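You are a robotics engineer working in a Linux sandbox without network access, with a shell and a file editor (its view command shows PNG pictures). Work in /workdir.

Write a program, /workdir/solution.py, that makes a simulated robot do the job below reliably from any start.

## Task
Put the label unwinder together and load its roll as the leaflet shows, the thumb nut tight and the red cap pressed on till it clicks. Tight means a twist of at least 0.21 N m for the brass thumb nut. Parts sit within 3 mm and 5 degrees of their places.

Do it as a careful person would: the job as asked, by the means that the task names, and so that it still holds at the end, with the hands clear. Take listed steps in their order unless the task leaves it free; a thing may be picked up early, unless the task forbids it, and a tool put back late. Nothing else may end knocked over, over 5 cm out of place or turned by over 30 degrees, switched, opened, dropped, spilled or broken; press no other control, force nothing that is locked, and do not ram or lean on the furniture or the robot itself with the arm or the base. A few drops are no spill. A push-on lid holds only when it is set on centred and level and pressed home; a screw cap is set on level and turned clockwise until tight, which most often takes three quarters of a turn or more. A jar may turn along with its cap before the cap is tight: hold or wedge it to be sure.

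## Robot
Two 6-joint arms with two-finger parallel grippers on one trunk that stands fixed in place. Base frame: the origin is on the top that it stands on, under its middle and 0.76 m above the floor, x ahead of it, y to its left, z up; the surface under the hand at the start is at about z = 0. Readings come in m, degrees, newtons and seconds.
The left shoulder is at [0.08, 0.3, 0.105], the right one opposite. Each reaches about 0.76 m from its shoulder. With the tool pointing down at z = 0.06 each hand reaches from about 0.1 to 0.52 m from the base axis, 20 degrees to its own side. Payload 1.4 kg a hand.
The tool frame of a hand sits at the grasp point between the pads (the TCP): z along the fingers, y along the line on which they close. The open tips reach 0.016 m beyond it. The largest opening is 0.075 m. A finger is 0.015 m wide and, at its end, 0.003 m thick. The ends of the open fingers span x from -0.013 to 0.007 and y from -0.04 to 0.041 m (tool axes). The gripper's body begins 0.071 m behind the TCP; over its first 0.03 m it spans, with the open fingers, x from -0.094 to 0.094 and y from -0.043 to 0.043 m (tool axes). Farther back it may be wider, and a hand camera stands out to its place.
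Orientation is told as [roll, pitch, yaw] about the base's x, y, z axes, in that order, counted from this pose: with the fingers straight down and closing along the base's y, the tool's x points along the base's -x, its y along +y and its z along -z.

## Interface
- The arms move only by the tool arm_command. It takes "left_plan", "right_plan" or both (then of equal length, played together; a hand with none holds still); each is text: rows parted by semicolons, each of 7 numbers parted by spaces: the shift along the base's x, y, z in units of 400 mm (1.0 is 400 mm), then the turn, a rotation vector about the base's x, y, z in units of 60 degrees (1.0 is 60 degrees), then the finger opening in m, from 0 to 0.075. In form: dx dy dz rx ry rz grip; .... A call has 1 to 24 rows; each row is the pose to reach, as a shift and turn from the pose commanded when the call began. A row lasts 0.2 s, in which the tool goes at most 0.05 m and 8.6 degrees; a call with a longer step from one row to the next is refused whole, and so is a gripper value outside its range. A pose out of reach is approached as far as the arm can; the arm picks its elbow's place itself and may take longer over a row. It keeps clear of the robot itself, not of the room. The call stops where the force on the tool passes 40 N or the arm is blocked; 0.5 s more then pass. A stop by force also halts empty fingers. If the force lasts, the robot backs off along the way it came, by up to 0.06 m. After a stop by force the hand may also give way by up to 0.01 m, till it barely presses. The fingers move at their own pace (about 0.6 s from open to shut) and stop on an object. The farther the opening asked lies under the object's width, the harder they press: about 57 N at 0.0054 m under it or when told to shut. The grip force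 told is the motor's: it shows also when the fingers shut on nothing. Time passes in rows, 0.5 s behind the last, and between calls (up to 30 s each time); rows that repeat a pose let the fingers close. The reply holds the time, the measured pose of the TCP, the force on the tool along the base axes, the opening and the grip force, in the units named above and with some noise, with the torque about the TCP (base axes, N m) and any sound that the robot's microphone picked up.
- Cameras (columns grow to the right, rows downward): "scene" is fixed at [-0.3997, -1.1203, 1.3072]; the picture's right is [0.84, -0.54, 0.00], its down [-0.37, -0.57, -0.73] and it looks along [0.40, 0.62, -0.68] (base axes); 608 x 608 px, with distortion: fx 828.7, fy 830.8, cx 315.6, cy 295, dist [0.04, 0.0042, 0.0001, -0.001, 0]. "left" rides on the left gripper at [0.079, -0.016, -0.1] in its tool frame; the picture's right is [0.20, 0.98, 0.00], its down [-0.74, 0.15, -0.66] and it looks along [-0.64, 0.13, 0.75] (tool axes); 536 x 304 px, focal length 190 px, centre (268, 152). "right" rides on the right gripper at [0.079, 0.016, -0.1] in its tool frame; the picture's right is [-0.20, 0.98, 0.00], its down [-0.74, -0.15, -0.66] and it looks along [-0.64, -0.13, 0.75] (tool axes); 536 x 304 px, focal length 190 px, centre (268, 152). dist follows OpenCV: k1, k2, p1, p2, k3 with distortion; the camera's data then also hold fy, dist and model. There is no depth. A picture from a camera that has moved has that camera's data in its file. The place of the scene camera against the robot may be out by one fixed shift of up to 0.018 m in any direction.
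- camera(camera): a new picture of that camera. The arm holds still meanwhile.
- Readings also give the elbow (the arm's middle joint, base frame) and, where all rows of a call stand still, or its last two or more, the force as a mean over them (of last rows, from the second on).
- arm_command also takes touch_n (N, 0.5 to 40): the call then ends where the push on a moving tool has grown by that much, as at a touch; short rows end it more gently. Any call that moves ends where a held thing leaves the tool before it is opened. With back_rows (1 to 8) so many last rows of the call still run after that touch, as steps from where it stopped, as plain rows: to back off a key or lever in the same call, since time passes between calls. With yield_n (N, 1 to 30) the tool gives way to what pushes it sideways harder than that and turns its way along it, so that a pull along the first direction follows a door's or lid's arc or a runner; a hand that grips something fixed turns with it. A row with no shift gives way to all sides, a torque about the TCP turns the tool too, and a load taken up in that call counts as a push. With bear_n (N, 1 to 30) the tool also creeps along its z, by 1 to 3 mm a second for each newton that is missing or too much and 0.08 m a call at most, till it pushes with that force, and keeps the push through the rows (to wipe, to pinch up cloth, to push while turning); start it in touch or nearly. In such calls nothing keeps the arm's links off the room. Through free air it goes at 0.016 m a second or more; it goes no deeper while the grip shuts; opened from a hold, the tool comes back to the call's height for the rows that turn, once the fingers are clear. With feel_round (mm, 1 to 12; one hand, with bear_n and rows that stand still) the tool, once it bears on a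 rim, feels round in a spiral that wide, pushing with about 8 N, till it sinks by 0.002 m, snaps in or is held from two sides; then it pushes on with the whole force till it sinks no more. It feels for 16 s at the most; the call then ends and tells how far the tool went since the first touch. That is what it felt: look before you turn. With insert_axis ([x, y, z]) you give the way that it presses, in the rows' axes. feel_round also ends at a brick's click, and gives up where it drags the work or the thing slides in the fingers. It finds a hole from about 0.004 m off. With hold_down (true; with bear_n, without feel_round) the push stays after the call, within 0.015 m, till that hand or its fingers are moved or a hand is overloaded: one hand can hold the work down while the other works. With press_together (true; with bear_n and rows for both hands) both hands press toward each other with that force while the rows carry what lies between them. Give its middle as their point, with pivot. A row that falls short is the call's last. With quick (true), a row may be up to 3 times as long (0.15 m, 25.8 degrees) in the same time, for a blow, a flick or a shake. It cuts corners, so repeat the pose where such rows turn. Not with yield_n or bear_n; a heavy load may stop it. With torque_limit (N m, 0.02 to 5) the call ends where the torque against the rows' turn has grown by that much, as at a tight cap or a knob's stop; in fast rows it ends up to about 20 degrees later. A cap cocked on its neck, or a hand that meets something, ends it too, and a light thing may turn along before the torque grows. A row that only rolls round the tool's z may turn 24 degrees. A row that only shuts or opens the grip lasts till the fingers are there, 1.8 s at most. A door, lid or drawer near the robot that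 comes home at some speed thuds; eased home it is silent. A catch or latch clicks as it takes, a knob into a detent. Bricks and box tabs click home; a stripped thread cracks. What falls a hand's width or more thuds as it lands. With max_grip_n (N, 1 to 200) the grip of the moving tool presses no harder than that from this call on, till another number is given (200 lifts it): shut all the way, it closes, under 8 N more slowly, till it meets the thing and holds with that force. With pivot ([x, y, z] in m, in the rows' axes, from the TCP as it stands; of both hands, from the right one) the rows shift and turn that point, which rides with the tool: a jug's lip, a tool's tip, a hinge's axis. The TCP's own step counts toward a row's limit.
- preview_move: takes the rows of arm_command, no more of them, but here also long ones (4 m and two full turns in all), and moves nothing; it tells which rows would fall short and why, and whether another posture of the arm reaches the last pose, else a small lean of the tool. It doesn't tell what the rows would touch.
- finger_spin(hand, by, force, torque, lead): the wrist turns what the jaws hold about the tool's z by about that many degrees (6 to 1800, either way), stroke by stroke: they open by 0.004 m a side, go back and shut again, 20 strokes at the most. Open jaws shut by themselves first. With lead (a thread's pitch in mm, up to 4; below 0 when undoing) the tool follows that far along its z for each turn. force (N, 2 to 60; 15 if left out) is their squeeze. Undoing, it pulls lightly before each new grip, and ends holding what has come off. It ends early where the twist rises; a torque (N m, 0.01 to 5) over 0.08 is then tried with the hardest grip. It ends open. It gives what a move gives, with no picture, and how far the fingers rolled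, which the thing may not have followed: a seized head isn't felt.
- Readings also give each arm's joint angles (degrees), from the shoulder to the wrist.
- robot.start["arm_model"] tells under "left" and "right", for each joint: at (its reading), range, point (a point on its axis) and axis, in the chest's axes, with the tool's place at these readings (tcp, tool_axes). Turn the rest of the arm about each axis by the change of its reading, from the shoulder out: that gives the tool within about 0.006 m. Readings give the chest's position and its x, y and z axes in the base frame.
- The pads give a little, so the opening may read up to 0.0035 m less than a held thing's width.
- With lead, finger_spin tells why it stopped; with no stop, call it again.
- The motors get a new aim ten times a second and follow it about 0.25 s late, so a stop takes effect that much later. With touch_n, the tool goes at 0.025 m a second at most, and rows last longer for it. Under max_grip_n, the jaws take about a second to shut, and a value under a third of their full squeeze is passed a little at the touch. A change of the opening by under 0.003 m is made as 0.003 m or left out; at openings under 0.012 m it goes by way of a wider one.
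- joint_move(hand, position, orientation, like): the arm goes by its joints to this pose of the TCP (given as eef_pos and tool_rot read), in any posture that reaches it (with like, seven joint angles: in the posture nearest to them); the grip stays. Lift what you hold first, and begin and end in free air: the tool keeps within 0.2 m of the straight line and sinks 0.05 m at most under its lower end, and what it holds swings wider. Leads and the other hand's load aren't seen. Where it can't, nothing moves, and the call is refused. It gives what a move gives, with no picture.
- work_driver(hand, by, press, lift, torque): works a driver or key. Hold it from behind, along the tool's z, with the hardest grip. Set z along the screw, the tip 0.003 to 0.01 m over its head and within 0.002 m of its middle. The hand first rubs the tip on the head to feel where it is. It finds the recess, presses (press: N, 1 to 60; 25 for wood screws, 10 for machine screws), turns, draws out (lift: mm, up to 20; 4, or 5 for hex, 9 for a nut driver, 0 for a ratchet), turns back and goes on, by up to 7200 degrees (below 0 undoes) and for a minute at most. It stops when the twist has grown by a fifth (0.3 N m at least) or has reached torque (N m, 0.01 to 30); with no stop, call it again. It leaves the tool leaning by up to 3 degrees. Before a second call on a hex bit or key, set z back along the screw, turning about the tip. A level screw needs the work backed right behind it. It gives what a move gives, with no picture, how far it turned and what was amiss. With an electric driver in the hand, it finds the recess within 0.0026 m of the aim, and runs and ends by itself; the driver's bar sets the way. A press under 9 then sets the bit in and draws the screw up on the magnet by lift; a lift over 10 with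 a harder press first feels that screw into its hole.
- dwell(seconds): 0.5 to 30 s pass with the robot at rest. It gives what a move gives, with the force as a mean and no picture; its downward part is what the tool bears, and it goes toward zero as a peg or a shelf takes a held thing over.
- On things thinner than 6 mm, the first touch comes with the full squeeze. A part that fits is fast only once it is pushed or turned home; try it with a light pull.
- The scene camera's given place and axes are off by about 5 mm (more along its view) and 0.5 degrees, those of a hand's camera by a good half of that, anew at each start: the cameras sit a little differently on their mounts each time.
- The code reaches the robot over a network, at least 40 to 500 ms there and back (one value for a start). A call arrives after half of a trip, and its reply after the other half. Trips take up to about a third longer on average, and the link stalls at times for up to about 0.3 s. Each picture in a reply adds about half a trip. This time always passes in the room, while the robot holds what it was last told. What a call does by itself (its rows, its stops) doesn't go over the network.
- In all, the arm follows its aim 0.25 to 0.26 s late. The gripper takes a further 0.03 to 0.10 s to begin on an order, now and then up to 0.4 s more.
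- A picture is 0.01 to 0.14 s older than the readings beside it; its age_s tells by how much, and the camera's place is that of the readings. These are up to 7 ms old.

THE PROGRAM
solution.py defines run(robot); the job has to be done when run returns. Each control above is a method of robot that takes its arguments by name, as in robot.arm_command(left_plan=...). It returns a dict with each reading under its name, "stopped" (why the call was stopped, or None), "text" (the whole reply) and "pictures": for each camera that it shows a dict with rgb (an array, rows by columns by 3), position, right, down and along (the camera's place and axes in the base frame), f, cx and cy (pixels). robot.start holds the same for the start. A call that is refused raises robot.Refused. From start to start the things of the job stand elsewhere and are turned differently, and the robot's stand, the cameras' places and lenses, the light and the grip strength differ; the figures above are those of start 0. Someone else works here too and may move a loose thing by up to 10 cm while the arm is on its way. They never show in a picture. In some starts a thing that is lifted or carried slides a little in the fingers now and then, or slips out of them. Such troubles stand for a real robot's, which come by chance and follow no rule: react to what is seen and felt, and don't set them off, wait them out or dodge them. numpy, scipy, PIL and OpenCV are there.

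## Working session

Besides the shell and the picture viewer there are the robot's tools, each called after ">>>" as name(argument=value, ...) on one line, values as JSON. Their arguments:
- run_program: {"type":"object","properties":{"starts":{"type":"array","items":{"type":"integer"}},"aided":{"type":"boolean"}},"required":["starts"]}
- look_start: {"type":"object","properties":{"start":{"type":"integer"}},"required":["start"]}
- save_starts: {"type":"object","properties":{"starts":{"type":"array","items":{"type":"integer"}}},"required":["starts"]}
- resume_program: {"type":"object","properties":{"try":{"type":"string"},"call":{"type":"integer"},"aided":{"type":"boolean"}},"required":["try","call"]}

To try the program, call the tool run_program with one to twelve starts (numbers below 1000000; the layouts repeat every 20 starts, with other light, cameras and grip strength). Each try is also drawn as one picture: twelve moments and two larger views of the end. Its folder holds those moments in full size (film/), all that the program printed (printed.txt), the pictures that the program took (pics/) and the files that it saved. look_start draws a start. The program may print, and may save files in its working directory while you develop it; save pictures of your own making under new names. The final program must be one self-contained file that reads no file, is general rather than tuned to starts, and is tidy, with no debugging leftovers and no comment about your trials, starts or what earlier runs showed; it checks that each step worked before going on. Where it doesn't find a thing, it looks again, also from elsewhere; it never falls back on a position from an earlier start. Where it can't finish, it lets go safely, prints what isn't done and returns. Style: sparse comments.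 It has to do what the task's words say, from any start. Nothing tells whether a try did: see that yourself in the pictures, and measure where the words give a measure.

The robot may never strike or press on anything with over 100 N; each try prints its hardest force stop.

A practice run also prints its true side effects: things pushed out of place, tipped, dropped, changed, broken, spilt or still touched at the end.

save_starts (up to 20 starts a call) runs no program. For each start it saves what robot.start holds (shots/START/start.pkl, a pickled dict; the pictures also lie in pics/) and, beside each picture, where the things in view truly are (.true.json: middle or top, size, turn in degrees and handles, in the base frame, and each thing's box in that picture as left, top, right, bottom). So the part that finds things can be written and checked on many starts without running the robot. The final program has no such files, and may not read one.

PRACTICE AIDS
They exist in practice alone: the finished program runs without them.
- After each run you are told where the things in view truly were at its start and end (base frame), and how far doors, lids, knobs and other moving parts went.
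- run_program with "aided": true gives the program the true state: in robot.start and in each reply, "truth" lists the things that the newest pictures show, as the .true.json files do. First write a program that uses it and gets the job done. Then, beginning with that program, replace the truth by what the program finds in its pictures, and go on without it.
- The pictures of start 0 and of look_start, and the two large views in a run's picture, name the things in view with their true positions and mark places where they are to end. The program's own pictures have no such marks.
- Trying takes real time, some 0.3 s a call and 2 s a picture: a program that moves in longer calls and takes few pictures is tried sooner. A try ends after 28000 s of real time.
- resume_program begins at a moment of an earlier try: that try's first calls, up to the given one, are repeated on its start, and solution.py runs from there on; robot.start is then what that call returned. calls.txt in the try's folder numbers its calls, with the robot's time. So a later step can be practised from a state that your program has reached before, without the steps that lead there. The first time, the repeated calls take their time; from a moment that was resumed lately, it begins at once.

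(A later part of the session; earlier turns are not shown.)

```bash
cd /workdir/dev && cat f_run.py z_dev.py x0.py x10.py
```

```text
GRIP_POINT = np.array([-1, 0, 8]) * MM
BODY = np.array([[x, y, -64] for x in np.linspace(-94, 94, 20) for y in np.linspace(-60, 60, 13)]) * MM
FINGER_SKIN = np.array([a + share * (b - a) for a in FINGER for b in FINGER for share in (0, 0.25, 0.5)])
LEANS = np.arange(0, 26, 5) * DEG
CARRY_GRIP_N = 30
TIGHT_NM = 0.32


def clearance(pose, opening, things):
    """The least distance of the hand at this pose from the things."""
    finger = FINGER_SKIN + [0, opening / 2, 0]
    points, least = apply(pose, np.vstack([BODY, finger, finger * [1, -1, 1]])), np.inf
    for thing in things:
        local = apply(inverse(thing.pose()), points)
        for axis, radius, _, high in thing.solids:
            sideways = np.linalg.norm(local[:, :2] - axis, axis=1) - radius
            least = min(least, np.maximum(sideways, local[:, 2] - high).min())
    return least


def grasp_pose(part, position, yaw, lean):
    """The tool's pose when it holds the part upright with its underside at the position."""
    lowest = part.grip_bottom + 1.5 * MM + 8 * MM * np.cos(lean) + 6 * MM * np.sin(lean)
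    axes = tool_axes(yaw, lean)
    return frame(position + max(lowest, part.height - 26 * MM) * UP - axes @ GRIP_POINT, axes)


def wide(part):
    return min(part.width + 0.022, Hand.OPEN)


class Job:
    def __init__(self, robot):
        self.robot, self.belief = robot, Belief()
        self.right, self.left = (Hand(robot, self.belief, side) for side in ("right", "left"))
        self.scene = Scene(self.belief)
        self.studied, self.attempt, self.tight = [], 0, False

    def other(self, hand):
        return self.left if hand is self.right else self.right

    def park(self, hand):
        if gap(hand.pose(), hand.rest)[0] > 0.03:
            hand.travel(hand.rest)

    def travel(self, hand, goal):
        self.park(self.other(hand))
        hand.travel(goal)

    def look(self, hand, *wanted):
        return self.scene.update(hand.shoot(), wanted)

    @staticmethod
    def expect(thing, seen, must_show=True):
        if thing.lost or (must_show and thing not in seen):
            thing.seen_by.clear()
            raise Setback(f"the {thing.name} is not where it was")

    # Finding things

    def viewpoints(self, hand, position):
        radius, bearing = hand.chain.polar(position)
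        for back, aside in [(0.09, 0), (0.06, 0.04), (0.06, -0.04), (0.14, 0), (0.02, 0)]:
            near = np.clip(radius - back, 0.12, 0.36)
            pose = hand.vantage(near, bearing + aside / radius, swivel=-np.arctan2(aside, max(radius - near, 0) + 0.03))
            if gap(pose, hand.pose())[0] > 0.03:
                yield pose

    def search_poses(self, hand, thing):
        """Round the thing's last place, then where it is usually kept, then all over."""
        if thing.anchor is not None:
            yield from self.viewpoints(hand, thing.position())
        bearings = (-60, -35, -10, 15, 45, 70) if hand is self.right else (0, -25, -50, -75)
        usual = -20 if thing is not self.scene.base else 45 if hand is self.right else -60
        for radius, lean in [(0.17, 6), (0.12, -4), (0.28, 8)]:
            for bearing in sorted(bearings, key=lambda bearing: abs(bearing - usual)):
                yield hand.vantage(radius, bearing * DEG, lean * DEG)

    def sight(self, hand, thing):
        """Sees the thing where it was seen before from another place, searching for it if need be."""
        search = self.search_poses(hand, thing)
        nearby = None if thing.lost else self.viewpoints(hand, thing.position())
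        if not hand.held:
            hand.grip = Hand.OPEN
        for _ in range(40):
            pose = None if thing.lost else next(nearby, None)
            if pose is None:
                thing.lost, pose = True, next(search, None)
            if pose is None:
                break
            self.travel(hand, pose)
            if thing in self.look(hand, *(self.scene.missing_beside(thing) or [thing])):
                if thing.confirmed(hand):
                    return True
                nearby = self.viewpoints(hand, thing.position())
        return False

    def locate(self, hand, thing):
        if not (self.sight(hand, thing) or self.sight(self.other(hand), thing)):
            raise Setback(f"the {thing.name} was not found")

    def study(self, hand, thing, height):
        """Looks at a thing from several sides, which calibrates the arm around it."""
        if (hand, thing) in self.studied:
            return
        for back, swivel, lean in [(0.01, 0, 12), (0, 50, 8), (0, -50, 8), (0.09, 0, 27), (0.03, 0, 5)]:
            radius, bearing = hand.chain.polar(thing.position())
            poses = (hand.polar_pose(max(radius - back - closer, 0.13), bearing, height, lean * DEG, swivel * DEG)
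                     for closer in np.arange(0, 0.3, 0.02))
            pose = next(filter(hand.reaches, poses), None)
            if pose is not None:
                self.travel(hand, pose)
                if thing not in self.look(hand):
                    self.locate(hand, thing)
        self.studied.append((hand, thing))

    def close_views(self, hand, part):
        middle = part.middle()
        bearing = hand.chain.polar(middle)[1]
        for swivel, lean in [(-75, 0), (0, 0), (75, 0), (0, 25)]:
            poses = (frame(middle + rise * UP, tool_axes(bearing, (lean + more) * DEG) @ rot(UP * swivel * DEG))
                     for rise in (0.05, 0.08, 0.12) for more in (0, 10, 20))
            yield from islice((pose for pose in poses
                               if clearance(pose, Hand.OPEN, self.scene.known()) > 8 * MM and hand.reaches(pose)), 1)

    def survey(self, tray):
        """Finds the base and the parts in a tray, all of which a hand has to keep clear of."""
        scene, hand = self.scene, self.left if tray is self.scene.flanges else self.right
        if not scene.base.confirmed():
            self.locate(self.right, scene.base)
        self.study(self.right, scene.base, 0.15)
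        for part in tray:
            if part.home is None:
                if not part.confirmed():
                    self.locate(hand, part)
                part.home = part.position()
        if hand is self.left and not any(studier is hand for studier, _ in self.studied):
            self.study(hand, scene.blue, 0.11)

    # Planning

    def yaws(self, hand, part, position, lean, rises):
        """The yaws at which the hand can hold the part there and at these heights above, the roomiest first."""
        bearing, rated = hand.chain.polar(position)[1], []
        others = [thing for thing in self.scene.known() if thing is not part and thing.parent is not hand]
        beside = [thing for thing in others if level_gap(thing.position(), position) > 5 * MM]
        for swivel in np.array([0, 20, -20, 40, -40, 60, -60, 80, -80]) * DEG:
            pose = grasp_pose(part, position, bearing + swivel, lean)
            room = clearance(pose, wide(part), beside)
            if room > 3 * MM:
                rated.append((abs(swivel) * 0.003 - min(room, 0.012), bearing + swivel, pose))
        for _, yaw, pose in sorted(rated, key=lambda option: option[0]):
            if all(hand.reaches(raised(pose, rise)) for rise in rises):
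                yield yaw

    def pick_yaws(self, hand, part, lean):
        return self.yaws(hand, part, part.position(), lean, (0, 0.06))

    def seat_yaws(self, hand, part, lean):
        seat = part.seat
        rises = (0, seat.peg[2] + 0.015 - seat.release)
        return self.yaws(hand, part, self.scene.base.at(seat.peg, seat.release), lean, rises)

    def choose(self, yaws, purpose):
        """The best of the yaws, or a later one if that has been tried in vain."""
        yaws = list(yaws)[:3]
        if not yaws:
            raise Setback(f"no hand pose {purpose}")
        return yaws[self.attempt // 2 % len(yaws)]

    @staticmethod
    def least_lean(*needs):
        """The least lean that has a yaw for each need, also if the part turns a little between the pads."""
        return next((lean for lean in LEANS if all(next(need(lean + more * DEG), None) is not None
                                                   for need in needs for more in (-2, 0, 2))), None)

    def hands_for(self, position):
        """The hands that can work there clear of the other one, the nearer first."""
        hands = [hand for hand in (self.right, self.left) if level_gap(self.other(hand).rest[:3, 3], position) > 0.19]
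        return sorted(hands, key=lambda hand: hand.chain.polar(position)[0])

    def plan(self, part):
        """The hand and the lean with which the part can be both picked up and fitted, or None."""
        for hand in self.hands_for(part.position()):
            lean = self.least_lean(lambda lean: self.pick_yaws(hand, part, lean),
                                   lambda lean: self.seat_yaws(hand, part, lean))
            if lean is not None and (lean < 21 * DEG or hand is self.right):
                return hand, lean
        return None

    def free_spots(self, hand, part):
        """Places on the bare top between the arms, the plainest first."""
        scene = self.scene
        spots = np.array([[x, y, 0] for x in np.arange(0.16, 0.33, 0.02) for y in np.arange(-0.12, 0.11, 0.02)])
        free = scene.base.distance(spots) > part.radius + 0.03
        for other in scene.parts:
            if other.home is not None:
                free &= level_gap(spots, other.home) > part.radius + 0.11
            if other is not part and other.parent is None and not other.lost:
                free &= level_gap(spots, other.position()) > part.radius + other.radius + 0.03
        spots = spots[free]
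        if not len(spots):
            return spots
        self.travel(hand, next(self.viewpoints(hand, spots.mean(axis=0))))
        cost = busyness(hand.shoot(), spots, part.radius + 0.015) + 0.3 * level_gap(spots, spots.mean(axis=0))
        debug('spots', len(spots), spots[cost.argmin()], float(cost.min()))
        return spots[np.argsort(cost)]

    # Handling

    def grasp(self, hand, part, lean):
        yaw = self.choose(self.pick_yaws(hand, part, lean), f"to take the {part.name}")
        hand.grip = wide(part)
        self.travel(hand, raised(grasp_pose(part, part.position(), yaw, lean), 0.06))
        for rise in (0.025, 0.0):
            self.expect(part, self.look(hand), must_show=rise > 0 and part.parent is None)
            hand.go(raised(grasp_pose(part, part.position(), yaw, lean), rise), step=0.01)
        self.look(hand)
        debug('grasp', hand, part, grasp_pose(part, part.position(), yaw, lean))
        hand.set_grip(0, max_grip_n=CARRY_GRIP_N)
        if abs(hand.opening + 1 * MM - part.width) > 3 * MM:
            raise Setback(f"the fingers did not close on the {part.name}")
        local = inverse(hand.pose()) @ part.pose()
        upright = unit(local[:3, 2] * [1, 0, 1])
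        axes = np.c_[np.cross([0, 1, 0], upright), [0, 1, 0], upright]
        part.put(frame(local[:3, 3] * [1, 0, 1], axes), np.array([1.5, 0.5, 1.5]) * MM, 0.6 * DEG, parent=hand)
        hand.held = part
        self.scene.track_held(hand.shoot(), part)
        debug('held', hand, part)

    def pick(self, hand, part, lean):
        part.taken_from = part.position()
        self.grasp(hand, part, lean)
        if hand.rise(0.06, 0.012):
            raise Setback(f"the {part.name} could not be lifted")
        self.scene.track_held(hand.shoot(), part)
        debug('held', hand, part)

    def holding(self, hand, position, yaw):
        """The tool's pose that has the held part upright at the position."""
        return frame(position, rot(UP * yaw)) @ inverse(hand.held.local(self.belief.mean))

    def let_go(self, hand):
        part, hand.held = hand.held, None
        hand.set_grip(wide(part))

    def back_off(self, hand):
        """Lets go of what is not carried and goes straight up, clear of spindle and post."""
        if not hand.held and hand.grip == 0:
            hand.set_grip(hand.opening + 0.02)
        missing = hand.height() - hand.pose()[2, 3]
        if missing > 5 * MM:
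            hand.rise(missing)

    def set_down(self, hand, spot):
        part = hand.held
        yaw = self.choose(self.yaws(hand, part, spot, hand.lean(), (0, 0.06)), f"to set the {part.name} down")
        self.travel(hand, self.holding(hand, spot + 0.06 * UP, yaw))
        self.scene.track_held(hand.shoot(), part)
        hand.go(self.holding(hand, spot + 0.015 * UP, yaw))
        hand.sink(0.017)
        spot = part.position() * [1, 1, 0] + spot[2] * UP
        self.let_go(hand)
        part.put(frame(spot), np.array([4, 4, 2]) * MM)
        self.back_off(hand)

    def relay(self, part):
        """Sets the part down where both hands reach it. Returns the hand that did so."""
        hand = self.hands_for(part.position())[0]
        for spot in self.free_spots(hand, part):
            lean = self.least_lean(lambda lean: self.pick_yaws(hand, part, lean),
                                   lambda lean: self.yaws(hand, part, spot, lean, (0, 0.06)))
            if lean is not None:
                self.pick(hand, part, lean)
                self.set_down(hand, spot)
                return hand
        raise Setback(f"no hand can bring the {part.name} to its place")

    def fetch(self, part):
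        scene = self.scene
        self.survey(scene.flanges if part in scene.flanges else scene.small_parts)
        hand = self.hands_for(part.position())[0]
        for _ in range(3):
            self.locate(hand, part)
            plan = self.plan(part)
            debug('plan', part.name, plan and (plan[0].side, round(plan[1] / DEG)))
            if plan:
                hand, lean = plan
                self.study(hand, scene.base, 0.15)
                for thing in (scene.base, part):
                    if not thing.confirmed(hand):
                        self.locate(hand, thing)
                return self.pick(hand, part, lean)
            hand = self.other(self.relay(part))
        raise Setback(f"no hand can bring the {part.name} to its place")

    # Fitting

    def aim(self, hand):
        """Brings the held part just over the rim that it has to pass."""
        scene, part = self.scene, hand.held
        base, seat = scene.base, part.seat
        if not base.confirmed(hand):
            self.locate(hand, base)
        yaws = list(self.seat_yaws(hand, part, hand.lean()))
        if not yaws:
            self.put_aside(hand)
        yaw = self.choose(yaws, f"to fit the {part.name}")
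        self.travel(hand, self.holding(hand, base.at(seat.peg, seat.peg[2] + 0.025), yaw))
        for count, height in enumerate([seat.peg[2] + 0.012, seat.rim + 0.007] + [seat.rim + 0.004] * 4):
            shot = hand.shoot()
            self.expect(base, scene.update(shot), must_show=count == 0)
            scene.track_held(shot, part)
            debug('aim', hand, part, base.at(seat.peg, seat.rim))
            if count > 1 and level_gap(part.position(), base.at(seat.peg, 0)) < 0.7 * MM:
< truncated lines 318-365 >
...      part = hand.held
        self.lower(hand)
        if part is self.scene.cap:
            self.press_cap(hand)
        height = part.position()[2]
        self.let_go(hand)
        self.scene.mount(part, height)
        self.back_off(hand)

    def nut_poses(self, hand):
        """The hand's pose on the nut as a function of its swivel, and how far it can swivel either way."""
        nut, base = self.scene.nut, self.scene.base
        bearing = hand.chain.polar(base.at(SPINDLE, 0))[1]
        for span in np.array([90, 70, 50, 30]) * DEG:
            for lean in LEANS[:4]:
                def pose(swivel, rise=0.0):
                    return grasp_pose(nut, base.at(SPINDLE, nut.seat.rest + rise), bearing + swivel, lean)

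                if all(hand.reaches(pose(swivel)) for swivel in (-span, 0, span)) and hand.reaches(pose(0, 0.02)):
                    debug('nut', span / DEG, lean / DEG)
                    return pose, span
        raise Setback("the thumb nut cannot be turned from here")

    def screw_down(self, hand):
        """Turns the nut on stroke by stroke, since the wrist's range is small."""
        nut, (pose, span) = self.scene.nut, self.nut_poses(hand)
        idle_twists = []

        def swing(end, rise=0.0, **options):
            start = rotvec(hand.pose()[:3, :3] @ pose(0)[:3, :3].T)[2]
            shares = np.linspace(0, 1, int(abs(end - start) / (7.6 * DEG)) + 2)[1:]
            return hand.follow([pose(start + share * (end - start), share * rise) for share in shares], **options)

        def take_hold(swivel, force):
            hand.set_grip(nut.width + 0.014)
            swing(swivel)
            self.expect(self.scene.base, self.look(hand), must_show=False)
            hand.go(pose(swivel), 1 * MM)
            hand.set_grip(0, max_grip_n=force)
            if abs(hand.opening + 1 * MM - nut.width) > 3 * MM:
                raise Setback("the fingers did not close on the thumb nut")

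        hand.grip = wide(nut)
        self.travel(hand, pose(0, 0.04))
        self.expect(self.scene.base, self.look(hand))
        hand.go(pose(0), step=0.01)
        for _ in range(int(8 * np.pi / span)):
            take_hold(span, 25)
            if not swing(-span, -1.5 * MM, torque_limit=0.15):
                idle_twists.append(hand.twist())
                continue
            take_hold(span / 2, 200)
            friction = np.clip(np.median(idle_twists or [0.08]), 0.04, 0.2)
            debug('idle', np.array(idle_twists))
            if self.tighten(hand, TIGHT_NM + friction):
                self.back_off(hand)
                return
        raise Setback("the thumb nut did not come tight")

    def tighten(self, hand, reading):
        for _ in range(20):
            hand.follow([about(self.scene.base.at(SPINDLE, 0), -2.5 * DEG * UP) @ hand.pose()])
            if hand.twist() > reading:
                return True
        return False

    def install(self, part):
        """Takes the part from wherever it is now one go further to its place, and checks it there."""
        scene = self.scene
        if part.lost and part.taken_from is not None and level_gap(part.position(), scene.base.at(part.seat.peg, 0)) < 0.03:
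            self.locate(self.right, scene.base)
            self.height_of(self.right, part)
        if part.parent is None:
            self.fetch(part)
        if part.parent is scene.base:
            hand = self.right
            self.locate(hand, scene.base)
        else:
            hand = part.parent
            self.right.sounds = self.left.sounds = ""
            self.aim(hand)
            self.fit_held(hand)
        for _ in range(3):
            height = self.height_of(hand, part)
            if height is None:
                raise Setback(f"the {part.name} does not show on its peg")
            debug('height', part.name, height * 1e3)
            seated = height < part.seat.rest + 4 * MM
            if seated and (self.tight if part is scene.nut else part is not scene.cap or self.clicked()):
                return scene.settle(part)
            if part is scene.nut and height < part.seat.release + 3 * MM:
                self.screw_down(hand)
                self.tight = True
            else:
                lean = self.least_lean(lambda lean: self.pick_yaws(hand, part, lean))
                self.grasp(hand, part, LEANS[1] if lean is None else lean)
                self.fit_held(hand)
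        raise Setback(f"the {part.name} does not sit in its place")

    def put_aside(self, hand):
        """Sets the held part down where it was taken from, or else on the bare top."""
        def first_reached(spots):
            return next((spot for spot in spots if any(True for _ in self.yaws(hand, part, spot, hand.lean(), (0, 0.06)))),
                        None)

        part = hand.held
        spot = first_reached([part.taken_from])
        spot = first_reached(self.free_spots(hand, part)) if spot is None else spot
        self.set_down(hand, part.home if spot is None else spot)

    def attempt_to(self, action, *arguments):
        """Runs the action. After a setback it backs the hands off and returns False."""
        try:
            action(*arguments)
            return True
        except (Setback, self.robot.Refused) as trouble:
            print(f"Setback: {trouble}.")
        for hand in (self.right, self.left) * 2:
            with suppress(Setback, self.robot.Refused):
                self.back_off(hand)
        return False

    def run(self):
        for hand in (self.right, self.left):
            self.attempt_to(self.park, hand)
        to_do = list(self.scene.parts)
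        while to_do and self.attempt < 10:
            if self.attempt_to(self.install, to_do[0]):
                checkpoint(self, to_do[0].name.split()[-2])
                to_do, self.attempt = to_do[1:], 0
            else:
                self.attempt += 1
        self.attempt = 0
        for hand in (self.right, self.left):
            for _ in range(3):
                if hand.held:
                    self.attempt_to(self.put_aside, hand)
            self.attempt_to(self.park, hand)
        print("Not done: " + ", ".join(part.name for part in to_do) + "." if to_do else "The unwinder is assembled.")


def run(robot):
    Job(robot).run()


import pickle, time
np.set_printoptions(suppress=True, linewidth=200)
TRUE = {'base': 'unwinder base', 'label roll': 'blank label roll', 'thumb nut': 'brass thumb nut', 'red cap': 'red post cap'}
DEV = {'T': {}, 'n': 0, 'draw': True, 'log': [], 'k': 0}


import builtins
def print(*a):
    with open('debug.txt', 'a') as f: builtins.print(*a, file=f)
    if str(a[0]).startswith(('Not done', 'The unwinder')): builtins.print(*a)


class Logged:
    def __init__(s, robot):
        s.r = robot; s.start = robot.start; s.Refused = robot.Refused; DEV['log'].append(('start', {}, robot.start)); s.note(robot.start)
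    def note(s, o):
        for t in o.get('truth') or []: DEV['T'][t['name']] = t
    def __getattr__(s, name):
        if name.startswith('__') or name == 'r': raise AttributeError(name)
        def call(**k):
            o = getattr(s.r, name)(**k); DEV['n'] += 1; s.note(o)
            DEV['log'].append((name, k, o if name != 'camera' else {**o, 'pictures': {c: {a: b for a, b in p.items() if a != 'rgb'} for c, p in o['pictures'].items()}}))
            opts = {a: (np.round(b, 3).tolist() if not isinstance(b, (str, bool)) else b) for a, b in k.items() if not a.endswith('_plan')}
            if name != 'camera' and (o['stopped'] or opts or o.get('heard')):
                h = k.get('hand') or ('left' if 'left_plan' in k else 'right')
                extra = [l for l in o['text'].split('\n') if l.strip() and not l.startswith(('left_', 'right_', 't:', 'chest', 'left joints', 'right joints', 'stopped in'))]
                print('#%d' % DEV['n'], name, opts, 't', o['t'], 'F', o[h + '_ft_force'], 'M', o[h + '_wrist_torque'], 'op', o[h + '_opening'], o[h + '_finger_force'], 'STOP', o['stopped'], extra)
            return o
        return call
    def __getstate__(s): return {}


def mm(v): return (np.asarray(v) * 1e3).round(1)


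def debug(kind, *a):
    n = '#%d' % DEV['n']
    if kind in ('track', 'adopt', 'peg'):
        shot, thing, fit, good, reach = a; P = thing.pose(fit.x); t = DEV['T'].get(TRUE.get(thing.name, thing.name))
        print(n, kind, thing.name, 'OK' if good else 'FAIL', 'sup %.2f sh %.2f su %.1f re %.1f' % (fit.support, fit.share, fit.surprise, reach), mm(P[:3, 3]), 'true', t and t['centre'], t and t.get('tilt', ''), *(['inhand', mm(thing.local(fit.x)[:3, 3]), (fit.x[thing.index[3:5]] / DEG).round(1)] if isinstance(thing.parent, Hand) else []))
        if DEV['draw'] and (not good or thing.parent is not None):
            k = 3; im = cv2.resize((255 * (shot.rgb[:, :, ::-1] / 255) ** .7).astype(np.uint8), None, fx=k, fy=k, interpolation=cv2.INTER_CUBIC)
            for th, tr in [(thing, fit.trace)]:
                for p, e, st in zip(shot.pixels(apply(shot.view(th, fit.x), tr.points)), tr.misses(fit.x), tr.strength):
                    cv2.circle(im, tuple(int(v) for v in np.round((p * k - .5) * 16)), 12, (0, 255, 0) if abs(e) < .9 and st > 2 else (0, 0, 255), -1, cv2.LINE_AA, 4)
            cv2.imwrite('fit_%03d_%s.jpg' % (DEV['n'], thing.name.split()[-1]), im)
    elif kind == 'grasp':
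        hand, part, goal = a; print(n, 'grasp miss (tool)', mm((inverse(goal) @ hand.pose())[:3, 3]), (rotvec((inverse(goal) @ hand.pose())[:3, :3]) / DEG).round(1), 'F', hand.reading('ft_force'))
    elif kind == 'held':
        hand, part = a; x = hand.belief.mean; print(n, 'held', part.name, mm(part.local(x)[:3, 3]), 'dx', mm(x[part.index[:3]]), (x[part.index[3:]] / DEG).round(1), 'op', hand.opening, hand.reading('finger_force'), 'F', hand.reading('ft_force'))
    elif kind in ('aim', 'low'):
        hand, part, top = a; P = part.pose(); print(n, kind, part.name, mm(P[:3, 3] - top), 'tilt', (P[:2, 2] / DEG).round(1), 'F', hand.reading('ft_force'), 'op', hand.opening)
    else:
        print(n, kind, *[v.round(3) if isinstance(v, np.ndarray) else round(v, 2) if isinstance(v, float) else v for v in a])


def flatten(o, memo=None):
    memo = {} if memo is None else memo
    if isinstance(o, Logged): return ('@robot',)
    if type(o).__name__ in OWN:
        if id(o) in memo: return ('@ref', id(o))
        memo[id(o)] = 1
        return ('@obj', id(o), type(o).__name__, {k: flatten(v, memo) for k, v in o.__dict__.items()})
    if type(o) in (list, set, tuple): return ('@seq', type(o).__name__, [flatten(v, memo) for v in o])
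    if isinstance(o, dict): return ('@dict', [(flatten(k, memo), flatten(v, memo)) for k, v in o.items()])
    return ('@val', tuple(o) if isinstance(o, Seat) else o)


def unflatten(f, robot, memo):
    if f[0] == '@robot': return robot
    if f[0] == '@ref': return memo[f[1]]
    if f[0] == '@obj':
        o = memo[f[1]] = object.__new__(globals()[f[2]])
        for k, v in f[3].items(): o.__dict__[k] = unflatten(v, robot, memo)
        return o
    if f[0] == '@seq': return {'list': list, 'set': set, 'tuple': tuple}[f[1]](unflatten(v, robot, memo) for v in f[2])
    if f[0] == '@dict': return {unflatten(k, robot, memo): unflatten(v, robot, memo) for k, v in f[1]}
    return f[1]


OWN = {'Job', 'Hand', 'Scene', 'Belief', 'Chain', 'ArmErrors', 'Posture', 'Part', 'Base', 'Thing'}


def checkpoint(job, name):
    print('CHECKPOINT', name, DEV['n']); pickle.dump((DEV['n'], flatten(job)), open('state_%s.pkl' % name, 'wb'))


def restore(robot, path):
    DEV['n'], f = pickle.load(open(path, 'rb')); job = unflatten(f, robot, {})
    for old, new in zip(job.scene.parts, Scene(Belief()).parts):
        old.__dict__.update({k: v for k, v in new.__dict__.items() if k not in ('belief', 'index', 'parent', 'anchor', 'lost', 'only_seen_from', 'home', 'seen_by', 'taken_from', 'may_have_fallen')})
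    return job


def run(robot):
    try: experiment(Logged(robot))
    finally: pickle.dump(DEV['log'], open('log.pkl', 'wb')); print('cpu', time.process_time())


def experiment(robot):
    Job(robot).run()


def snap(job, hand, tag):
    o = job.robot.camera(camera=hand.side); picture = o['pictures'][hand.side]
    shot = Shot(picture, hand); hand.posture = shot.posture; job.scene.update(shot)
    pickle.dump((flatten(job), hand.side, picture, o.get('truth')), open('snap_%03d_%s.pkl' % (DEV['n'], tag), 'wb'))


def release_on_way(job, R, rng):
    sc = job.scene; part = R.held
    radius, bearing = R.chain.polar(sc.base.at(part.seat.peg, 0))
    r0, b0 = R.chain.polar(part.position())
    b = b0 + rng.uniform(.25, .9) * (bearing - b0); r = rng.uniform(.22, .3)
    R.travel(R.aloft(r, b - .3))
    now = R.posture.read; end = R.reading_for(R.aloft(r, b + .3)); rows = []
    for i in range(7):
        q = between(now, end, (i + 1) / 7)
        rows.append(np.r_[(q[:3, 3] - now[:3, 3]) / 0.4, rotvec(q[:3, :3] @ now[:3, :3].T) / (60 * DEG), 0 if i < 3 else .075])
    R.held = None; R.grip = .075; part.lose(R.aloft(r, b)[:3, 3])
    R.note(job.robot.arm_command(right_plan="; ".join(" ".join(f"{v:.5f}" for v in row) for row in rows)))


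def views(job, R, part, tag):
    t = DEV['T'][TRUE.get(part.name, part.name)]; b = DEV['T']['unwinder base']
    c = np.array(t['centre']) + np.r_[job.scene.base.position()[:2] - b['centre'][:2], 0]
    saved = part.lost
    if part.lost: part.lose(c)
    part.middle = lambda: c
    poses = list(job.close_views(R, part)); del part.middle; R.grip = .075
    for pose in poses:
        R.travel(pose); snap(job, R, tag + '_' + part.name.split()[-1])


def experiment(robot):
    job = Job(robot); R = job.right; sc = job.scene; DEV['draw'] = False
    rng = np.random.default_rng(int(abs(robot.start['right_eef_pos'][2]) * 1e5))
    job.park(R); job.park(job.left); job.survey(sc.small_parts)
    for part in (sc.cap, sc.nut, sc.collar, sc.roller):
        job.attempt_to(views, job, R, part, 'u')
        for k in range(4):
            try:
                if not job.sight(R, part): break
                lean = job.least_lean(lambda lean: job.pick_yaws(R, part, lean))
                if lean is None: break
                job.pick(R, part, lean); release_on_way(job, R, rng)
            except Setback as e:
                print('Setback', e); job.back_off(R)
            name = TRUE.get(part.name, part.name); robot.dwell(seconds=2); DEV['T'][name]['centre'] = [0, 0, 1]
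            for pose in islice(job.search_poses(R, part), 8):
                R.travel(pose); snap(job, R, 'far_' + part.name.split()[-1])
                if DEV['T'][name]['centre'][2] < .1: break
            t = DEV['T'][name]; builtins.print('LANDED', part.name, t['centre'], t.get('tilt'), file=open('landed.txt', 'a'))
            if t['centre'][2] > .1: break
            if t.get('tilt', 0) > 8 or k == 0: job.attempt_to(views, job, R, part, 'd%d' % k)
            if t.get('tilt', 0) > 20: break
```

```bash
cd /workdir/dev && sed -n 312,372p f_run.py; cat sn.py sum.sh brief.sh ed.py t22.py t23.py
```

```text
        for count, height in enumerate([seat.peg[2] + 0.012, seat.rim + 0.007] + [seat.rim + 0.004] * 4):
            shot = hand.shoot()
            self.expect(base, scene.update(shot), must_show=count == 0)
            scene.track_held(shot, part)
            debug('aim', hand, part, base.at(seat.peg, seat.rim))
            if count > 1 and level_gap(part.position(), base.at(seat.peg, 0)) < 0.7 * MM:
                break
            hand.follow([self.holding(hand, base.at(seat.peg, height), yaw)], step=0.01)

    def lower(self, hand):
        """Slides the held part down its peg, feeling for the way where it sticks."""
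        part = hand.held
        base, seat = self.scene.base, part.seat
        for spiral in (4, 6):
            if not hand.sink(part.position()[2] - seat.release):
                if part.position()[2] > seat.release + 3 * MM:
                    hand.press(5, 2, feel_round=spiral)
                hand.press(1, 12)
            self.scene.track_held(hand.shoot(), part)
            debug('low', hand, part, base.at(seat.peg, seat.release))
            if level_gap(part.position(), base.at(seat.peg, 0)) > 4.5 * MM:
                break
            if part.position()[2] < seat.release + 3 * MM:
                return
        raise Setback(f"the {part.name} did not go on")

    def press_cap(self, hand):
        hand.set_grip(0, max_grip_n=48)
        for force in (10, 16, 22, 27, 30):
            if not self.clicked():
                hand.press(force, 12)
        hand.press(1, 20)

    def clicked(self):
        return any(sound in hand.sounds for hand in (self.right, self.left) for sound in ("snap", "click"))

    def height_of(self, hand, part):
        """How high the part sits on its peg, as seen from here or from elsewhere. None if it is not on it."""
        scene = self.scene
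        poses = self.viewpoints(hand, scene.base.at(part.seat.peg, 0))
        while True:
            shot = hand.shoot()
            height = scene.height_on_peg(shot, part) if scene.base in scene.update(shot, [scene.base]) else None
            pose = next(poses, None) if height is None else None
            if pose is None:
                break
            self.back_off(hand)
            self.travel(hand, pose)
        if height is None:
            part.lose(scene.base.at(part.seat.peg, 0))
        return height

    def fit_held(self, hand):
        part = hand.held
        self.lower(hand)
        if part is self.scene.cap:
            self.press_cap(hand)
        height = part.position()[2]
        self.let_go(hand)
        self.scene.mount(part, height)
        self.back_off(hand)
import os, glob, sys
os.makedirs('/tmp/rp',exist_ok=True); os.chdir('/tmp/rp')
exec(open('/workdir/solution.py').read())
print=builtins.print
def load(f):
    fl, side, picture, truth = pickle.load(open(f,'rb')); job=unflatten(fl,None,{})
    for old, new in zip(job.scene.parts, Scene(Belief()).parts):
        old.__dict__.update({k: v for k, v in new.__dict__.items() if k not in ('belief', 'index', 'parent', 'anchor', 'lost', 'only_seen_from', 'home', 'seen_by', 'taken_from', 'may_have_fallen')})
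    for p in job.scene.parts: p.may_have_fallen=False
    hand=getattr(job,side); shot=Shot(picture,hand); DEV['T']={t['name']:t for t in truth}
    tag=f.split('_')[-1][:-4]; part=getattr(job.scene,tag); t=DEV['T'].get(TRUE.get(part.name,part.name))
    return job, shot, part, t
FILES=sorted(glob.glob('/workdir/dev/snaps/*.pkl'))
BASES={'s7':(.189,-.036),'s2':(.258,-.152),'s9':(.231,-.199),'s13':(.21,-.048),'s15':(.205,-.145)}
def where(f, job, t):
    return np.array(t['centre'])+np.r_[job.scene.base.position()[:2]-BASES[os.path.basename(f).split('_')[0]],0]
#!/bin/bash
# one compact summary per run folder
for d in /workdir/runs/$1_start*; do echo "== $(basename $d): $(grep -E ' plan ' $d/debug.txt | sed -E "s/.*\('(.).*', ([0-9]+)\)/\1\2/; s/.*None/-/" | tr '\n' ' ') | $(grep ' height ' $d/debug.txt | awk '{printf "%.0f ", $NF}') | re99 $(grep -c 're 99' $d/debug.txt) fails $(grep -c 'track.*FAIL' $d/debug.txt) feel $(grep -c feel_round $d/debug.txt)"; grep -B1 -E "Setback|Traceback|Not done" $d/debug.txt | awk '/^#/{n=$1} /Setback|Traceback|Not done/{print "   " n, $0}' | cut -c1-140 | head -${2:-12}; done
#!/bin/bash
# usage: brief.sh run [width]
grep -E "Setback|plan |spots|height |idle|^#[0-9]+ nut [0-9]|heard|STOP [^N]|feel_round|Not done|assembled|Traceback|Error|re 99|^cpu" /workdir/runs/$1/debug.txt | grep -v "torque_limit\|heard: snap\|^cpu" | sed -E 's/ tilt \[.*F/ F/; s/.insert_axis.: \[[^]]*\]//; s/; the commanded pose.*//' | cut -c1-${2:-150}
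def sub(path, old, new, count=1):
    s=open(path).read()
    assert s.count(old)>=1, (path, old)
    assert count!=1 or s.count(old)==1, (path, old, s.count(old))
    open(path,'w').write(s.replace(old,new))
def cut(path, start, end, new):
    s=open(path).read()
    assert s.count(start)==1, (path, start, s.count(start))
    i=s.index(start); j=s.index(end,i) if end else len(s)
    open(path,'w').write(s[:i]+new+s[j:])
exec(open('/workdir/dev/sn.py').read())
DEV['draw']=False
lines=[]
def debug(kind,*a):
    if kind=='cand': lines.append('c%.2f'%a[1])
    if kind=='adopt': lines.append('a%.2f'%a[2].support)
count={}
for f in FILES:
    job,shot,part,t=load(f)
    if not t or t['centre'][2]>.1: continue
    key=(f.split('/')[-1].split('_')[0],part.name,t['tilt']>20); count[key]=count.get(key,0)+1
    if count[key]>3: continue
    w=where(f,job,t); part.lost=True; part.may_have_fallen=True; lines.clear(); t0=time.time()
    ok=job.scene.detect(shot,part)
    print(f.split('/')[-1][:-4],t['tilt'],'->',ok and (round(level_gap(part.middle(),w)*1e3),round(np.arccos(part.pose()[2,2])/DEG)),*lines,'%.1fs'%(time.time()-t0))
exec(open('/workdir/dev/sn.py').read())
ims=[]
def draw(shot,thing,fit,label,size=64,k=5):
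    pts=shot.pixels(apply(shot.view(thing,fit.x),fit.trace.points)); u=shot.pixels(apply(shot.view(thing,fit.x),thing.centre))
    im=cv2.getRectSubPix(shot.rgb[:,:,::-1].astype(np.uint8),(size,size),tuple(map(float,u-.5)))
    im=cv2.resize((255*(im/255)**.75).astype(np.uint8),None,fx=k,fy=k,interpolation=cv2.INTER_CUBIC)
    for p,e,st in zip(pts,fit.trace.misses(fit.x),fit.trace.strength):
        cv2.circle(im,tuple(int(v) for v in np.round(((p-u+size/2)*k-.5)*16)),16,(0,255,0) if abs(e)<.9 and st>2 else (0,0,255),-1,cv2.LINE_AA,4)
    cv2.putText(im,label,(3,14),0,.5,(0,255,255),1); return im
def debug(kind,*a):
    if kind=='adopt' and a[2].support>.3: ims.append(draw(a[0],a[1],a[2],'%s %.2f su%.1f'%(name,a[2].support,a[2].surprise)))
if __name__=='__main__':
  for name in sys.argv[1:]:
    f=glob.glob('/workdir/dev/snaps/%s_*'%name)[0]
    job,shot,part,t=load(f); part.lost=True; part.may_have_fallen=True
    job.scene.detect(shot,part)
  ims+= [ims[0]*0]*(-len(ims)%5)
  cv2.imwrite('/tmp/v.png', np.vstack([np.hstack(ims[i:i+5]) for i in range(0,min(15,len(ims)),5)]))
```

```bash
cd /workdir/runs && ls | tail -30; for d in 022*; do echo == $d; cat $d/landed.txt; grep -E "Setback|STOP [^N]" $d/debug.txt | cut -c1-260; ls $d | grep -c snap; done; du -sh 022*; df -h /workdir | tail -1
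```

```text
019_start15
019_start17
019_start4
019_start6
019_start8
020_start22
020_start23
020_start24
020_start25
020_start26
020_start27
020_start29
020_start31
020_start34
020_start36
020_start38
020_start39
021_start13
021_start15
021_start2
021_start7
021_start9
022_start1
022_start10
022_start14
022_start15
022_start17
022_start19
022_start3
022_start8
== 022_start1
LANDED red cap [0.237, -0.116, 0.008] 180
LANDED thumb nut [0.217, -0.138, 0.008] 0
LANDED thumb nut [0.262, -0.151, 0.008] 0
LANDED thumb nut [0.209, -0.117, 0.008] 0
LANDED thumb nut [0, 0, 1] 5
LANDED brake collar [0.212, -0.126, 0.006] 0
LANDED brake collar [0, 0, 1] 5
LANDED guide roller [0, 0, 1] 0
57
== 022_start10
LANDED red cap [0.415, -0.242, 0.008] 0
LANDED red cap [0.243, -0.161, 0.022] 0
LANDED red cap [0.229, -0.122, 0.022] 0
LANDED thumb nut [0, 0, 1] 3
LANDED brake collar [0, 0, 1] 0
LANDED guide roller [0, 0, 1] 0
47
== 022_start14
LANDED red cap [0.188, -0.077, 0.008] 0
LANDED red cap [0.203, -0.081, 0.008] 0
LANDED red cap [0.203, -0.079, 0.008] 0
LANDED red cap [0.203, -0.079, 0.008] 0
LANDED thumb nut [0.461, -0.15, 0.008] 180
LANDED brake collar [0.229, -0.186, 0.006] 0
LANDED brake collar [0, 0, 1] 5
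LANDED guide roller [0, 0, 1] 0
#77 arm_command {} t 134.9 F [-1.0, -1.1, -0.3] M [0.01, -0.01, -0.02] op 0.0 35.2 STOP stopped in row 5 (right hand): the held thing left the tool; the commanded pose is now the measured one []
Setback the red cap slipped out of the fingers
#97 arm_command {} t 164.4 F [0.4, 0.8, 0.1] M [0.02, -0.01, -0.02] op 0.0 12.0 STOP stopped in row 5 (right hand): the held thing left the tool; the commanded pose is now the measured one []
Setback the red cap slipped out of the fingers
#113 arm_command {} t 187.5 F [-1.3, -0.2, 1.3] M [0.03, -0.03, -0.02] op 0.0413 0.2 STOP stopped in row 3 (right hand): the force on the tool passed its limit at 40 N (the readings are from after the stop); the commanded pose is now the measured one ['stops s
Setback the right arm was stopped
50
== 022_start15
LANDED red cap [0.255, -0.415, 0.024] 0
LANDED thumb nut [0.245, -0.157, 0.022] 0
LANDED thumb nut [0.248, -0.131, 0.022] 0
LANDED thumb nut [0.24, -0.148, 0.022] 180
LANDED brake collar [0.29, -0.244, 0.006] 0
LANDED brake collar [0.29, -0.244, 0.006] 0
LANDED brake collar [0.29, -0.244, 0.006] 0
LANDED brake collar [0.29, -0.244, 0.006] 0
LANDED guide roller [0.292, -0.294, 0.011] 90
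Setback the fingers did not close on the brake collar
Setback the fingers did not close on the brake collar
Setback the fingers did not close on the brake collar
45
== 022_start17
LANDED red cap [0.322, -0.201, 0.009] 90
LANDED thumb nut [0.296, -0.266, 0.008] 0
LANDED thumb nut [0.401, -0.16, 0.008] 180
LANDED brake collar [0.284, -0.183, 0.006] 0
LANDED brake collar [0.289, -0.176, 0.006] 0
LANDED brake collar [0.289, -0.176, 0.006] 0
LANDED brake collar [0.29, -0.176, 0.006] 0
LANDED guide roller [0.3, -0.264, 0.025] 0
LANDED guide roller [0.285, -0.178, 0.037] 0
LANDED guide roller [0.228, -0.155, 0.039] 0
LANDED guide roller [0.277, -0.071, 0.025] 90
Setback the fingers did not close on the brake collar
Setback the fingers did not close on the brake collar
Setback the fingers did not close on the brake collar
51
== 022_start19
LANDED red cap [0.389, 0.014, 0.008] 180
LANDED thumb nut [0.348, -0.202, 0.008] 180
LANDED brake collar [0.233, -0.252, 0.006] 0
LANDED brake collar [0.255, -0.116, 0.006] 0
LANDED brake collar [0.254, -0.114, 0.006] 0
LANDED brake collar [0.255, -0.113, 0.006] 0
LANDED guide roller [0.259, -0.222, 0.011] 90
Setback the fingers did not close on the brake collar
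Setback the fingers did not close on the brake collar
39
== 022_start3
LANDED red cap [0.332, -0.305, 0.008] 0
LANDED red cap [0.27, -0.199, 0.022] 0
LANDED red cap [0.279, -0.184, 0.022] 0
LANDED red cap [0.268, -0.185, 0.022] 0
LANDED thumb nut [0.293, -0.28, 0.008] 0
LANDED thumb nut [0.264, -0.128, 0.022] 0
LANDED thumb nut [0.265, -0.124, 0.022] 0
LANDED thumb nut [0.214, -0.112, 0.022] 0
LANDED brake collar [0.238, -0.076, 0.013] 27
LANDED guide roller [0.332, -0.329, 0.025] 0
LANDED guide roller [0.33, -0.328, 0.025] 0
LANDED guide roller [0.309, -0.279, 0.011] 90
#193 arm_command {} t 314.4 F [-1.8, -1.5, -1.1] M [0.0, -0.03, -0.01] op 0.0 20.7 STOP stopped in row 4 (right hand): the held thing left the tool; the commanded pose is now the measured one []
Setback the thumb nut slipped out of the fingers
#277 arm_command {} t 466.9 F [1.7, -1.2, 1.6] M [0.02, -0.01, -0.06] op 0.0 15.8 STOP stopped in row 20 (right hand): the held thing left the tool; the commanded pose is now the measured one ['heard: thud']
Setback the guide roller slipped out of the fingers
#303 arm_command {} t 509.5 F [1.3, 0.0, 0.6] M [-0.01, 0.02, -0.01] op 0.0 0.0 STOP stopped in row 6 (right hand): the held thing left the tool; the commanded pose is now the measured one []
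Setback the guide roller slipped out of the fingers
48
== 022_start8
LANDED red cap [0.271, -0.212, 0.008] 0
LANDED red cap [0.231, -0.109, 0.008] 0
LANDED red cap [0.223, -0.102, 0.008] 0
LANDED red cap [0.223, -0.1, 0.008] 0
LANDED thumb nut [0.351, -0.171, 0.008] 180
LANDED brake collar [0.242, -0.101, 0.006] 0
LANDED brake collar [0.241, -0.097, 0.006] 0
LANDED brake collar [0.24, -0.097, 0.006] 0
LANDED brake collar [0.24, -0.097, 0.006] 0
LANDED guide roller [0.38, -0.053, 0.011] 90
#93 arm_command {} t 156.0 F [1.3, 1.2, -0.1] M [-0.01, 0.06, 0.03] op 0.0 13.8 STOP stopped in row 5 (right hand): the held thing left the tool; the commanded pose is now the measured one []
Setback the red cap slipped out of the fingers
#113 arm_command {} t 184.5 F [-1.5, -2.1, -0.5] M [0.02, 0.01, 0.01] op 0.0 9.2 STOP stopped in row 5 (right hand): the held thing left the tool; the commanded pose is now the measured one []
Setback the red cap slipped out of the fingers
Setback the fingers did not close on the brake collar
Setback the fingers did not close on the brake collar
Setback the fingers did not close on the brake collar
42
71M	022_start1
59M	022_start10
65M	022_start14
62M	022_start15
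71M	022_start17
52M	022_start19
63M	022_start3
56M	022_start8
/dev/vda        252G  3.5G   78G   5% /
```

```bash
cd /workdir/runs && awk '/^#(9[7-9]|10[0-9]|11[0-4]) /' 022_start14/debug.txt | grep -v "track \(base\|label\|guide\|brake\|thumb\)" | cut -c1-330; echo; grep -B4 "did not close" 022_start15/debug.txt | cut -c1-250; grep -B3 "did not close" 022_start8/debug.txt | cut -c1-250 | head -8
```

```text
#97 arm_command {} t 164.4 F [0.4, 0.8, 0.1] M [0.02, -0.01, -0.02] op 0.0 12.0 STOP stopped in row 5 (right hand): the held thing left the tool; the commanded pose is now the measured one []
#100 dwell {'seconds': 2} t 170.9 F [0.0, -0.2, -0.6] M [0.02, 0.03, -0.01] op 0.02 0.0 STOP None []
#104 cand red cap 0.73 [ 0.216 -0.084  0.004] [0. 0. 1.] False
#104 cand red cap 0.39 [ 0.328 -0.307  0.004] [0. 0. 1.] False
#104 cand red cap 0.37 [ 0.468 -0.309  0.004] [0. 0. 1.] True
#104 adopt red cap OK sup 0.93 sh 1.00 su 0.5 re 3.0 [216.7 -83.5   2.7] true [0.203, -0.079, 0.008] 0
#106 track red cap OK sup 0.93 sh 1.00 su 1.5 re 2.5 [218.3 -82.6  -0.4] true [0.203, -0.079, 0.008] 0
#108 track red cap OK sup 0.85 sh 1.00 su 1.1 re 2.5 [217.9 -83.1   0.5] true [0.203, -0.079, 0.008] 0
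#112 track red cap OK sup 0.84 sh 1.00 su 1.1 re 2.5 [217.7 -83.1   0.6] true [0.203, -0.079, 0.008] 0
#113 arm_command {} t 187.5 F [-1.3, -0.2, 1.3] M [0.03, -0.03, -0.02] op 0.0413 0.2 STOP stopped in row 3 (right hand): the force on the tool passed its limit at 40 N (the readings are from after the stop); the commanded pose is now the measured one ['stops so far: 1, the hardest at 40 N']

#196 track thumb nut OK sup 0.52 sh 0.70 su 0.7 re 2.5 [ 236.4 -154.1   10.4] true [0.24, -0.148, 0.022] 180
#196 track red cap FAIL sup 0.28 sh 0.92 su 0.5 re 2.5 [ 351.3 -200.8    3.7] true [0.355, -0.193, 0.009] 87
#196 grasp miss (tool) [ 1.6  0.8 -9. ] [-0.   0.  -0.2] F [-0.4 -0.9 29.4]
#197 arm_command {'max_grip_n': 30} t 344.0 F [-2.2, 1.7, 28.5] M [0.21, 0.03, 0.08] op 0.0002 4.1 STOP None []
Setback the fingers did not close on the brake collar
--
#215 track thumb nut FAIL sup 0.47 sh 0.70 su 1.5 re 2.5 [ 236.  -153.8   10.4] true [0.24, -0.148, 0.022] 180
#215 track red cap FAIL sup 0.25 sh 0.92 su 2.1 re 2.5 [ 351.1 -200.3    3.8] true [0.355, -0.193, 0.009] 87
#215 grasp miss (tool) [ 1.5  1.5 -9.2] [ 0.1  0.  -0.1] F [ 0.9 -0.3 28.4]
#216 arm_command {'max_grip_n': 30} t 374.3 F [-3.5, 5.5, 28.3] M [0.16, -0.05, 0.09] op 0.0 44.6 STOP None []
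Setback the fingers did not close on the brake collar
--
#234 track thumb nut FAIL sup 0.35 sh 0.70 su 1.9 re 2.5 [ 235.8 -153.7   10.3] true [0.24, -0.148, 0.022] 180
#234 track red cap FAIL sup 0.42 sh 0.92 su 3.7 re 2.5 [ 351.1 -199.8    3.4] true [0.355, -0.193, 0.009] 87
#234 grasp miss (tool) [ 1.3  0.4 -8.9] [ 0.2 -0.1 -0.3] F [ 0.9 -1.4 27.5]
#235 arm_command {'max_grip_n': 30} t 405.4 F [-3.4, 3.0, 27.3] M [0.21, 0.01, 0.06] op 0.0 3.3 STOP None []
Setback the fingers did not close on the brake collar
#198 track red cap OK sup 0.88 sh 1.00 su 2.0 re 2.5 [ 205.6 -107.7    1.2] true [0.21, -0.106, 0.008] 0
#198 grasp miss (tool) [ -0.7   0.4 -10.7] [-1.3 -0.6  0.4] F [ 0.9 -3.4 24.1]
#199 arm_command {'max_grip_n': 30} t 346.2 F [-0.8, -0.4, 23.0] M [0.01, 0.17, 0.02] op 0.0 20.5 STOP None []
Setback the fingers did not close on the brake collar
--
#214 track red cap OK sup 0.80 sh 1.00 su 1.7 re 2.5 [ 205.5 -107.8    1.3] true [0.21, -0.106, 0.008] 0
#214 grasp miss (tool) [ -0.5  -0.3 -10.7] [-0.5 -1.1  0.1] F [ 2.4 -1.9 24.3]
#215 arm_command {'max_grip_n': 30} t 372.0 F [-2.3, 0.9, 20.8] M [0.1, 0.0, -0.02] op 0.0 28.0 STOP None []
```

```bash
cd /workdir/runs && for d in 01[3-9]_* 020_* 021_*; do [ -f $d/debug.txt ] && echo "$d calls $(wc -l < $d/calls.txt) slips: $(grep 'slipped' $d/debug.txt | sed 's/Setback:* the //; s/ slipped.*//' | tr '\n' ',') re99 $(grep -c 're 99' $d/debug.txt)"; done; grep -B3 -A1 "left the tool" 022_start{3,8,14}/debug.txt | grep -v track | cut -c1-200; sed -n 90,98p 022_start14/calls.txt | cut -c1-200
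```

```text
018_start11 calls 460 slips:  re99 1
018_start14 calls 167 slips:  re99 2
018_start15 calls 604 slips:  re99 0
018_start16 calls 472 slips:  re99 0
018_start18 calls 564 slips:  re99 5
018_start19 calls 399 slips:  re99 0
018_start3 calls 403 slips:  re99 4
018_start4 calls 1046 slips: guide roller, re99 6
019_start0 calls 426 slips:  re99 0
019_start1 calls 393 slips:  re99 3
019_start10 calls 380 slips:  re99 0
019_start12 calls 456 slips: label roll, re99 3
019_start13 calls 443 slips:  re99 0
019_start14 calls 466 slips: blue hub flange,label roll, re99 3
019_start15 calls 406 slips:  re99 0
019_start17 calls 413 slips:  re99 1
019_start4 calls 396 slips: label roll,thumb nut,thumb nut, re99 5
019_start6 calls 417 slips:  re99 3
019_start8 calls 411 slips:  re99 4
020_start22 calls 428 slips:  re99 0
020_start23 calls 440 slips:  re99 0
020_start24 calls 1283 slips: blue hub flange,guide roller, re99 6
020_start25 calls 510 slips:  re99 2
020_start26 calls 438 slips:  re99 4
020_start27 calls 1086 slips: guide roller, re99 5
020_start29 calls 461 slips: orange top flange, re99 4
020_start31 calls 465 slips:  re99 0
020_start34 calls 417 slips:  re99 1
020_start36 calls 445 slips:  re99 0
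020_start38 calls 446 slips:  re99 0
020_start39 calls 422 slips:  re99 1
021_start13 calls 209 slips:  re99 1
021_start15 calls 267 slips:  re99 0
021_start2 calls 205 slips:  re99 1
021_start7 calls 359 slips:  re99 0
021_start9 calls 245 slips:  re99 0
022_start3/debug.txt-#190 held thumb nut [-0.7  0.2 17.1] dx [ 0.2  0.2 -0.2] [ 0.6  0.9 -0. ] op 0.0281 27.4 F [-0.6  0.3 -0.2]
022_start3/debug.txt-#192 held thumb nut [-0.7  0.2 17.2] dx [ 0.3  0.2 -0.3] [0.5 1.1 0. ] op 0.0281 27.9 F [-0.3  0.6 -1.3]
022_start3/debug.txt:#193 arm_command {} t 314.4 F [-1.8, -1.5, -1.1] M [0.0, -0.03, -0.01] op 0.0 20.7 STOP stopped in row 4 (right hand): the held thing left the tool; the commanded pose is now the 
022_start3/debug.txt-Setback the thumb nut slipped out of the fingers
--
022_start3/debug.txt-#274 held guide roller [ 6.6 -0.  28.9] dx [ 0.  -0.   0.6] [-0.3  0.3  0. ] op 0.021 28.4 F [ 0.2 -1.4  0.3]
022_start3/debug.txt-#276 held guide roller [ 6.5 -0.2 29. ] dx [ 0.2 -0.2  0.5] [-0.5  0.4  0. ] op 0.021 28.4 F [-2.7  2.3 -1.3]
022_start3/debug.txt:#277 arm_command {} t 466.9 F [1.7, -1.2, 1.6] M [0.02, -0.01, -0.06] op 0.0 15.8 STOP stopped in row 20 (right hand): the held thing left the tool; the commanded pose is now the 
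022_start3/debug.txt-Setback the guide roller slipped out of the fingers
--
022_start3/debug.txt-#301 arm_command {'max_grip_n': 30} t 506.8 F [-0.1, 0.1, 0.8] M [0.07, 0.0, -0.01] op 0.0205 26.4 STOP None []
022_start3/debug.txt-#302 held guide roller [-1.9 -0.1 29.5] dx [-0.  -0.1 -0.1] [-0.4  0.1 -0. ] op 0.0205 26.4 F [-0.1  0.1  0.8]
022_start3/debug.txt:#303 arm_command {} t 509.5 F [1.3, 0.0, 0.6] M [-0.01, 0.02, -0.01] op 0.0 0.0 STOP stopped in row 6 (right hand): the held thing left the tool; the commanded pose is now the mea
022_start3/debug.txt-Setback the guide roller slipped out of the fingers
--
022_start8/debug.txt-#91 arm_command {'max_grip_n': 30} t 153.7 F [0.2, -0.3, 24.9] M [0.18, 0.09, 0.03] op 0.0156 26.6 STOP None []
022_start8/debug.txt-#92 held red cap [ 0.4  0.5 26.6] dx [-0.4  0.5  0.1] [-1.4  0.1 -0. ] op 0.0156 26.6 F [ 0.2 -0.3 24.9]
022_start8/debug.txt:#93 arm_command {} t 156.0 F [1.3, 1.2, -0.1] M [-0.01, 0.06, 0.03] op 0.0 13.8 STOP stopped in row 5 (right hand): the held thing left the tool; the commanded pose is now the mea
022_start8/debug.txt-Setback the red cap slipped out of the fingers
--
022_start8/debug.txt-#111 arm_command {'max_grip_n': 30} t 182.4 F [1.8, -2.2, 26.5] M [0.14, 0.17, -0.03] op 0.0155 26.4 STOP None []
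022_start8/debug.txt-#112 held red cap [ 0.   0.  27.8] dx [0.3 0.  0.2] [-1.1  0.5  0. ] op 0.0155 26.4 F [ 1.8 -2.2 26.5]
022_start8/debug.txt:#113 arm_command {} t 184.5 F [-1.5, -2.1, -0.5] M [0.02, 0.01, 0.01] op 0.0 9.2 STOP stopped in row 5 (right hand): the held thing left the tool; the commanded pose is now the me
022_start8/debug.txt-Setback the red cap slipped out of the fingers
--
022_start14/debug.txt-#75 arm_command {'max_grip_n': 30} t 132.6 F [-3.5, -0.7, 26.7] M [0.16, -0.16, -0.01] op 0.0145 28.1 STOP None []
022_start14/debug.txt-#76 held red cap [-1.6 -0.1 27.8] dx [ 0.9 -0.1  1. ] [-0.1  0.4  0. ] op 0.0145 28.1 F [-3.5 -0.7 26.7]
022_start14/debug.txt:#77 arm_command {} t 134.9 F [-1.0, -1.1, -0.3] M [0.01, -0.01, -0.02] op 0.0 35.2 STOP stopped in row 5 (right hand): the held thing left the tool; the commanded pose is now the
022_start14/debug.txt-Setback the red cap slipped out of the fingers
--
022_start14/debug.txt-#95 arm_command {'max_grip_n': 30} t 161.9 F [1.2, -6.5, 27.9] M [0.31, -0.27, 0.02] op 0.0155 26.8 STOP None []
022_start14/debug.txt-#96 held red cap [-0.5  0.2 29.5] dx [-1.9  0.2 -1.3] [-0.7  0.3  0. ] op 0.0155 26.8 F [ 1.2 -6.5 27.9]
022_start14/debug.txt:#97 arm_command {} t 164.4 F [0.4, 0.8, 0.1] M [0.02, -0.01, -0.02] op 0.0 12.0 STOP stopped in row 5 (right hand): the held thing left the tool; the commanded pose is now the me
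022_start14/debug.txt-Setback the red cap slipped out of the fingers
90 154.3 s camera
91 156.1 s arm_command
92 157.3 s arm_command
93 158.4 s arm_command
94 158.7 s camera
95 161.9 s arm_command
96 162.2 s camera
97 164.4 s arm_command
98 166.2 s arm_command
```

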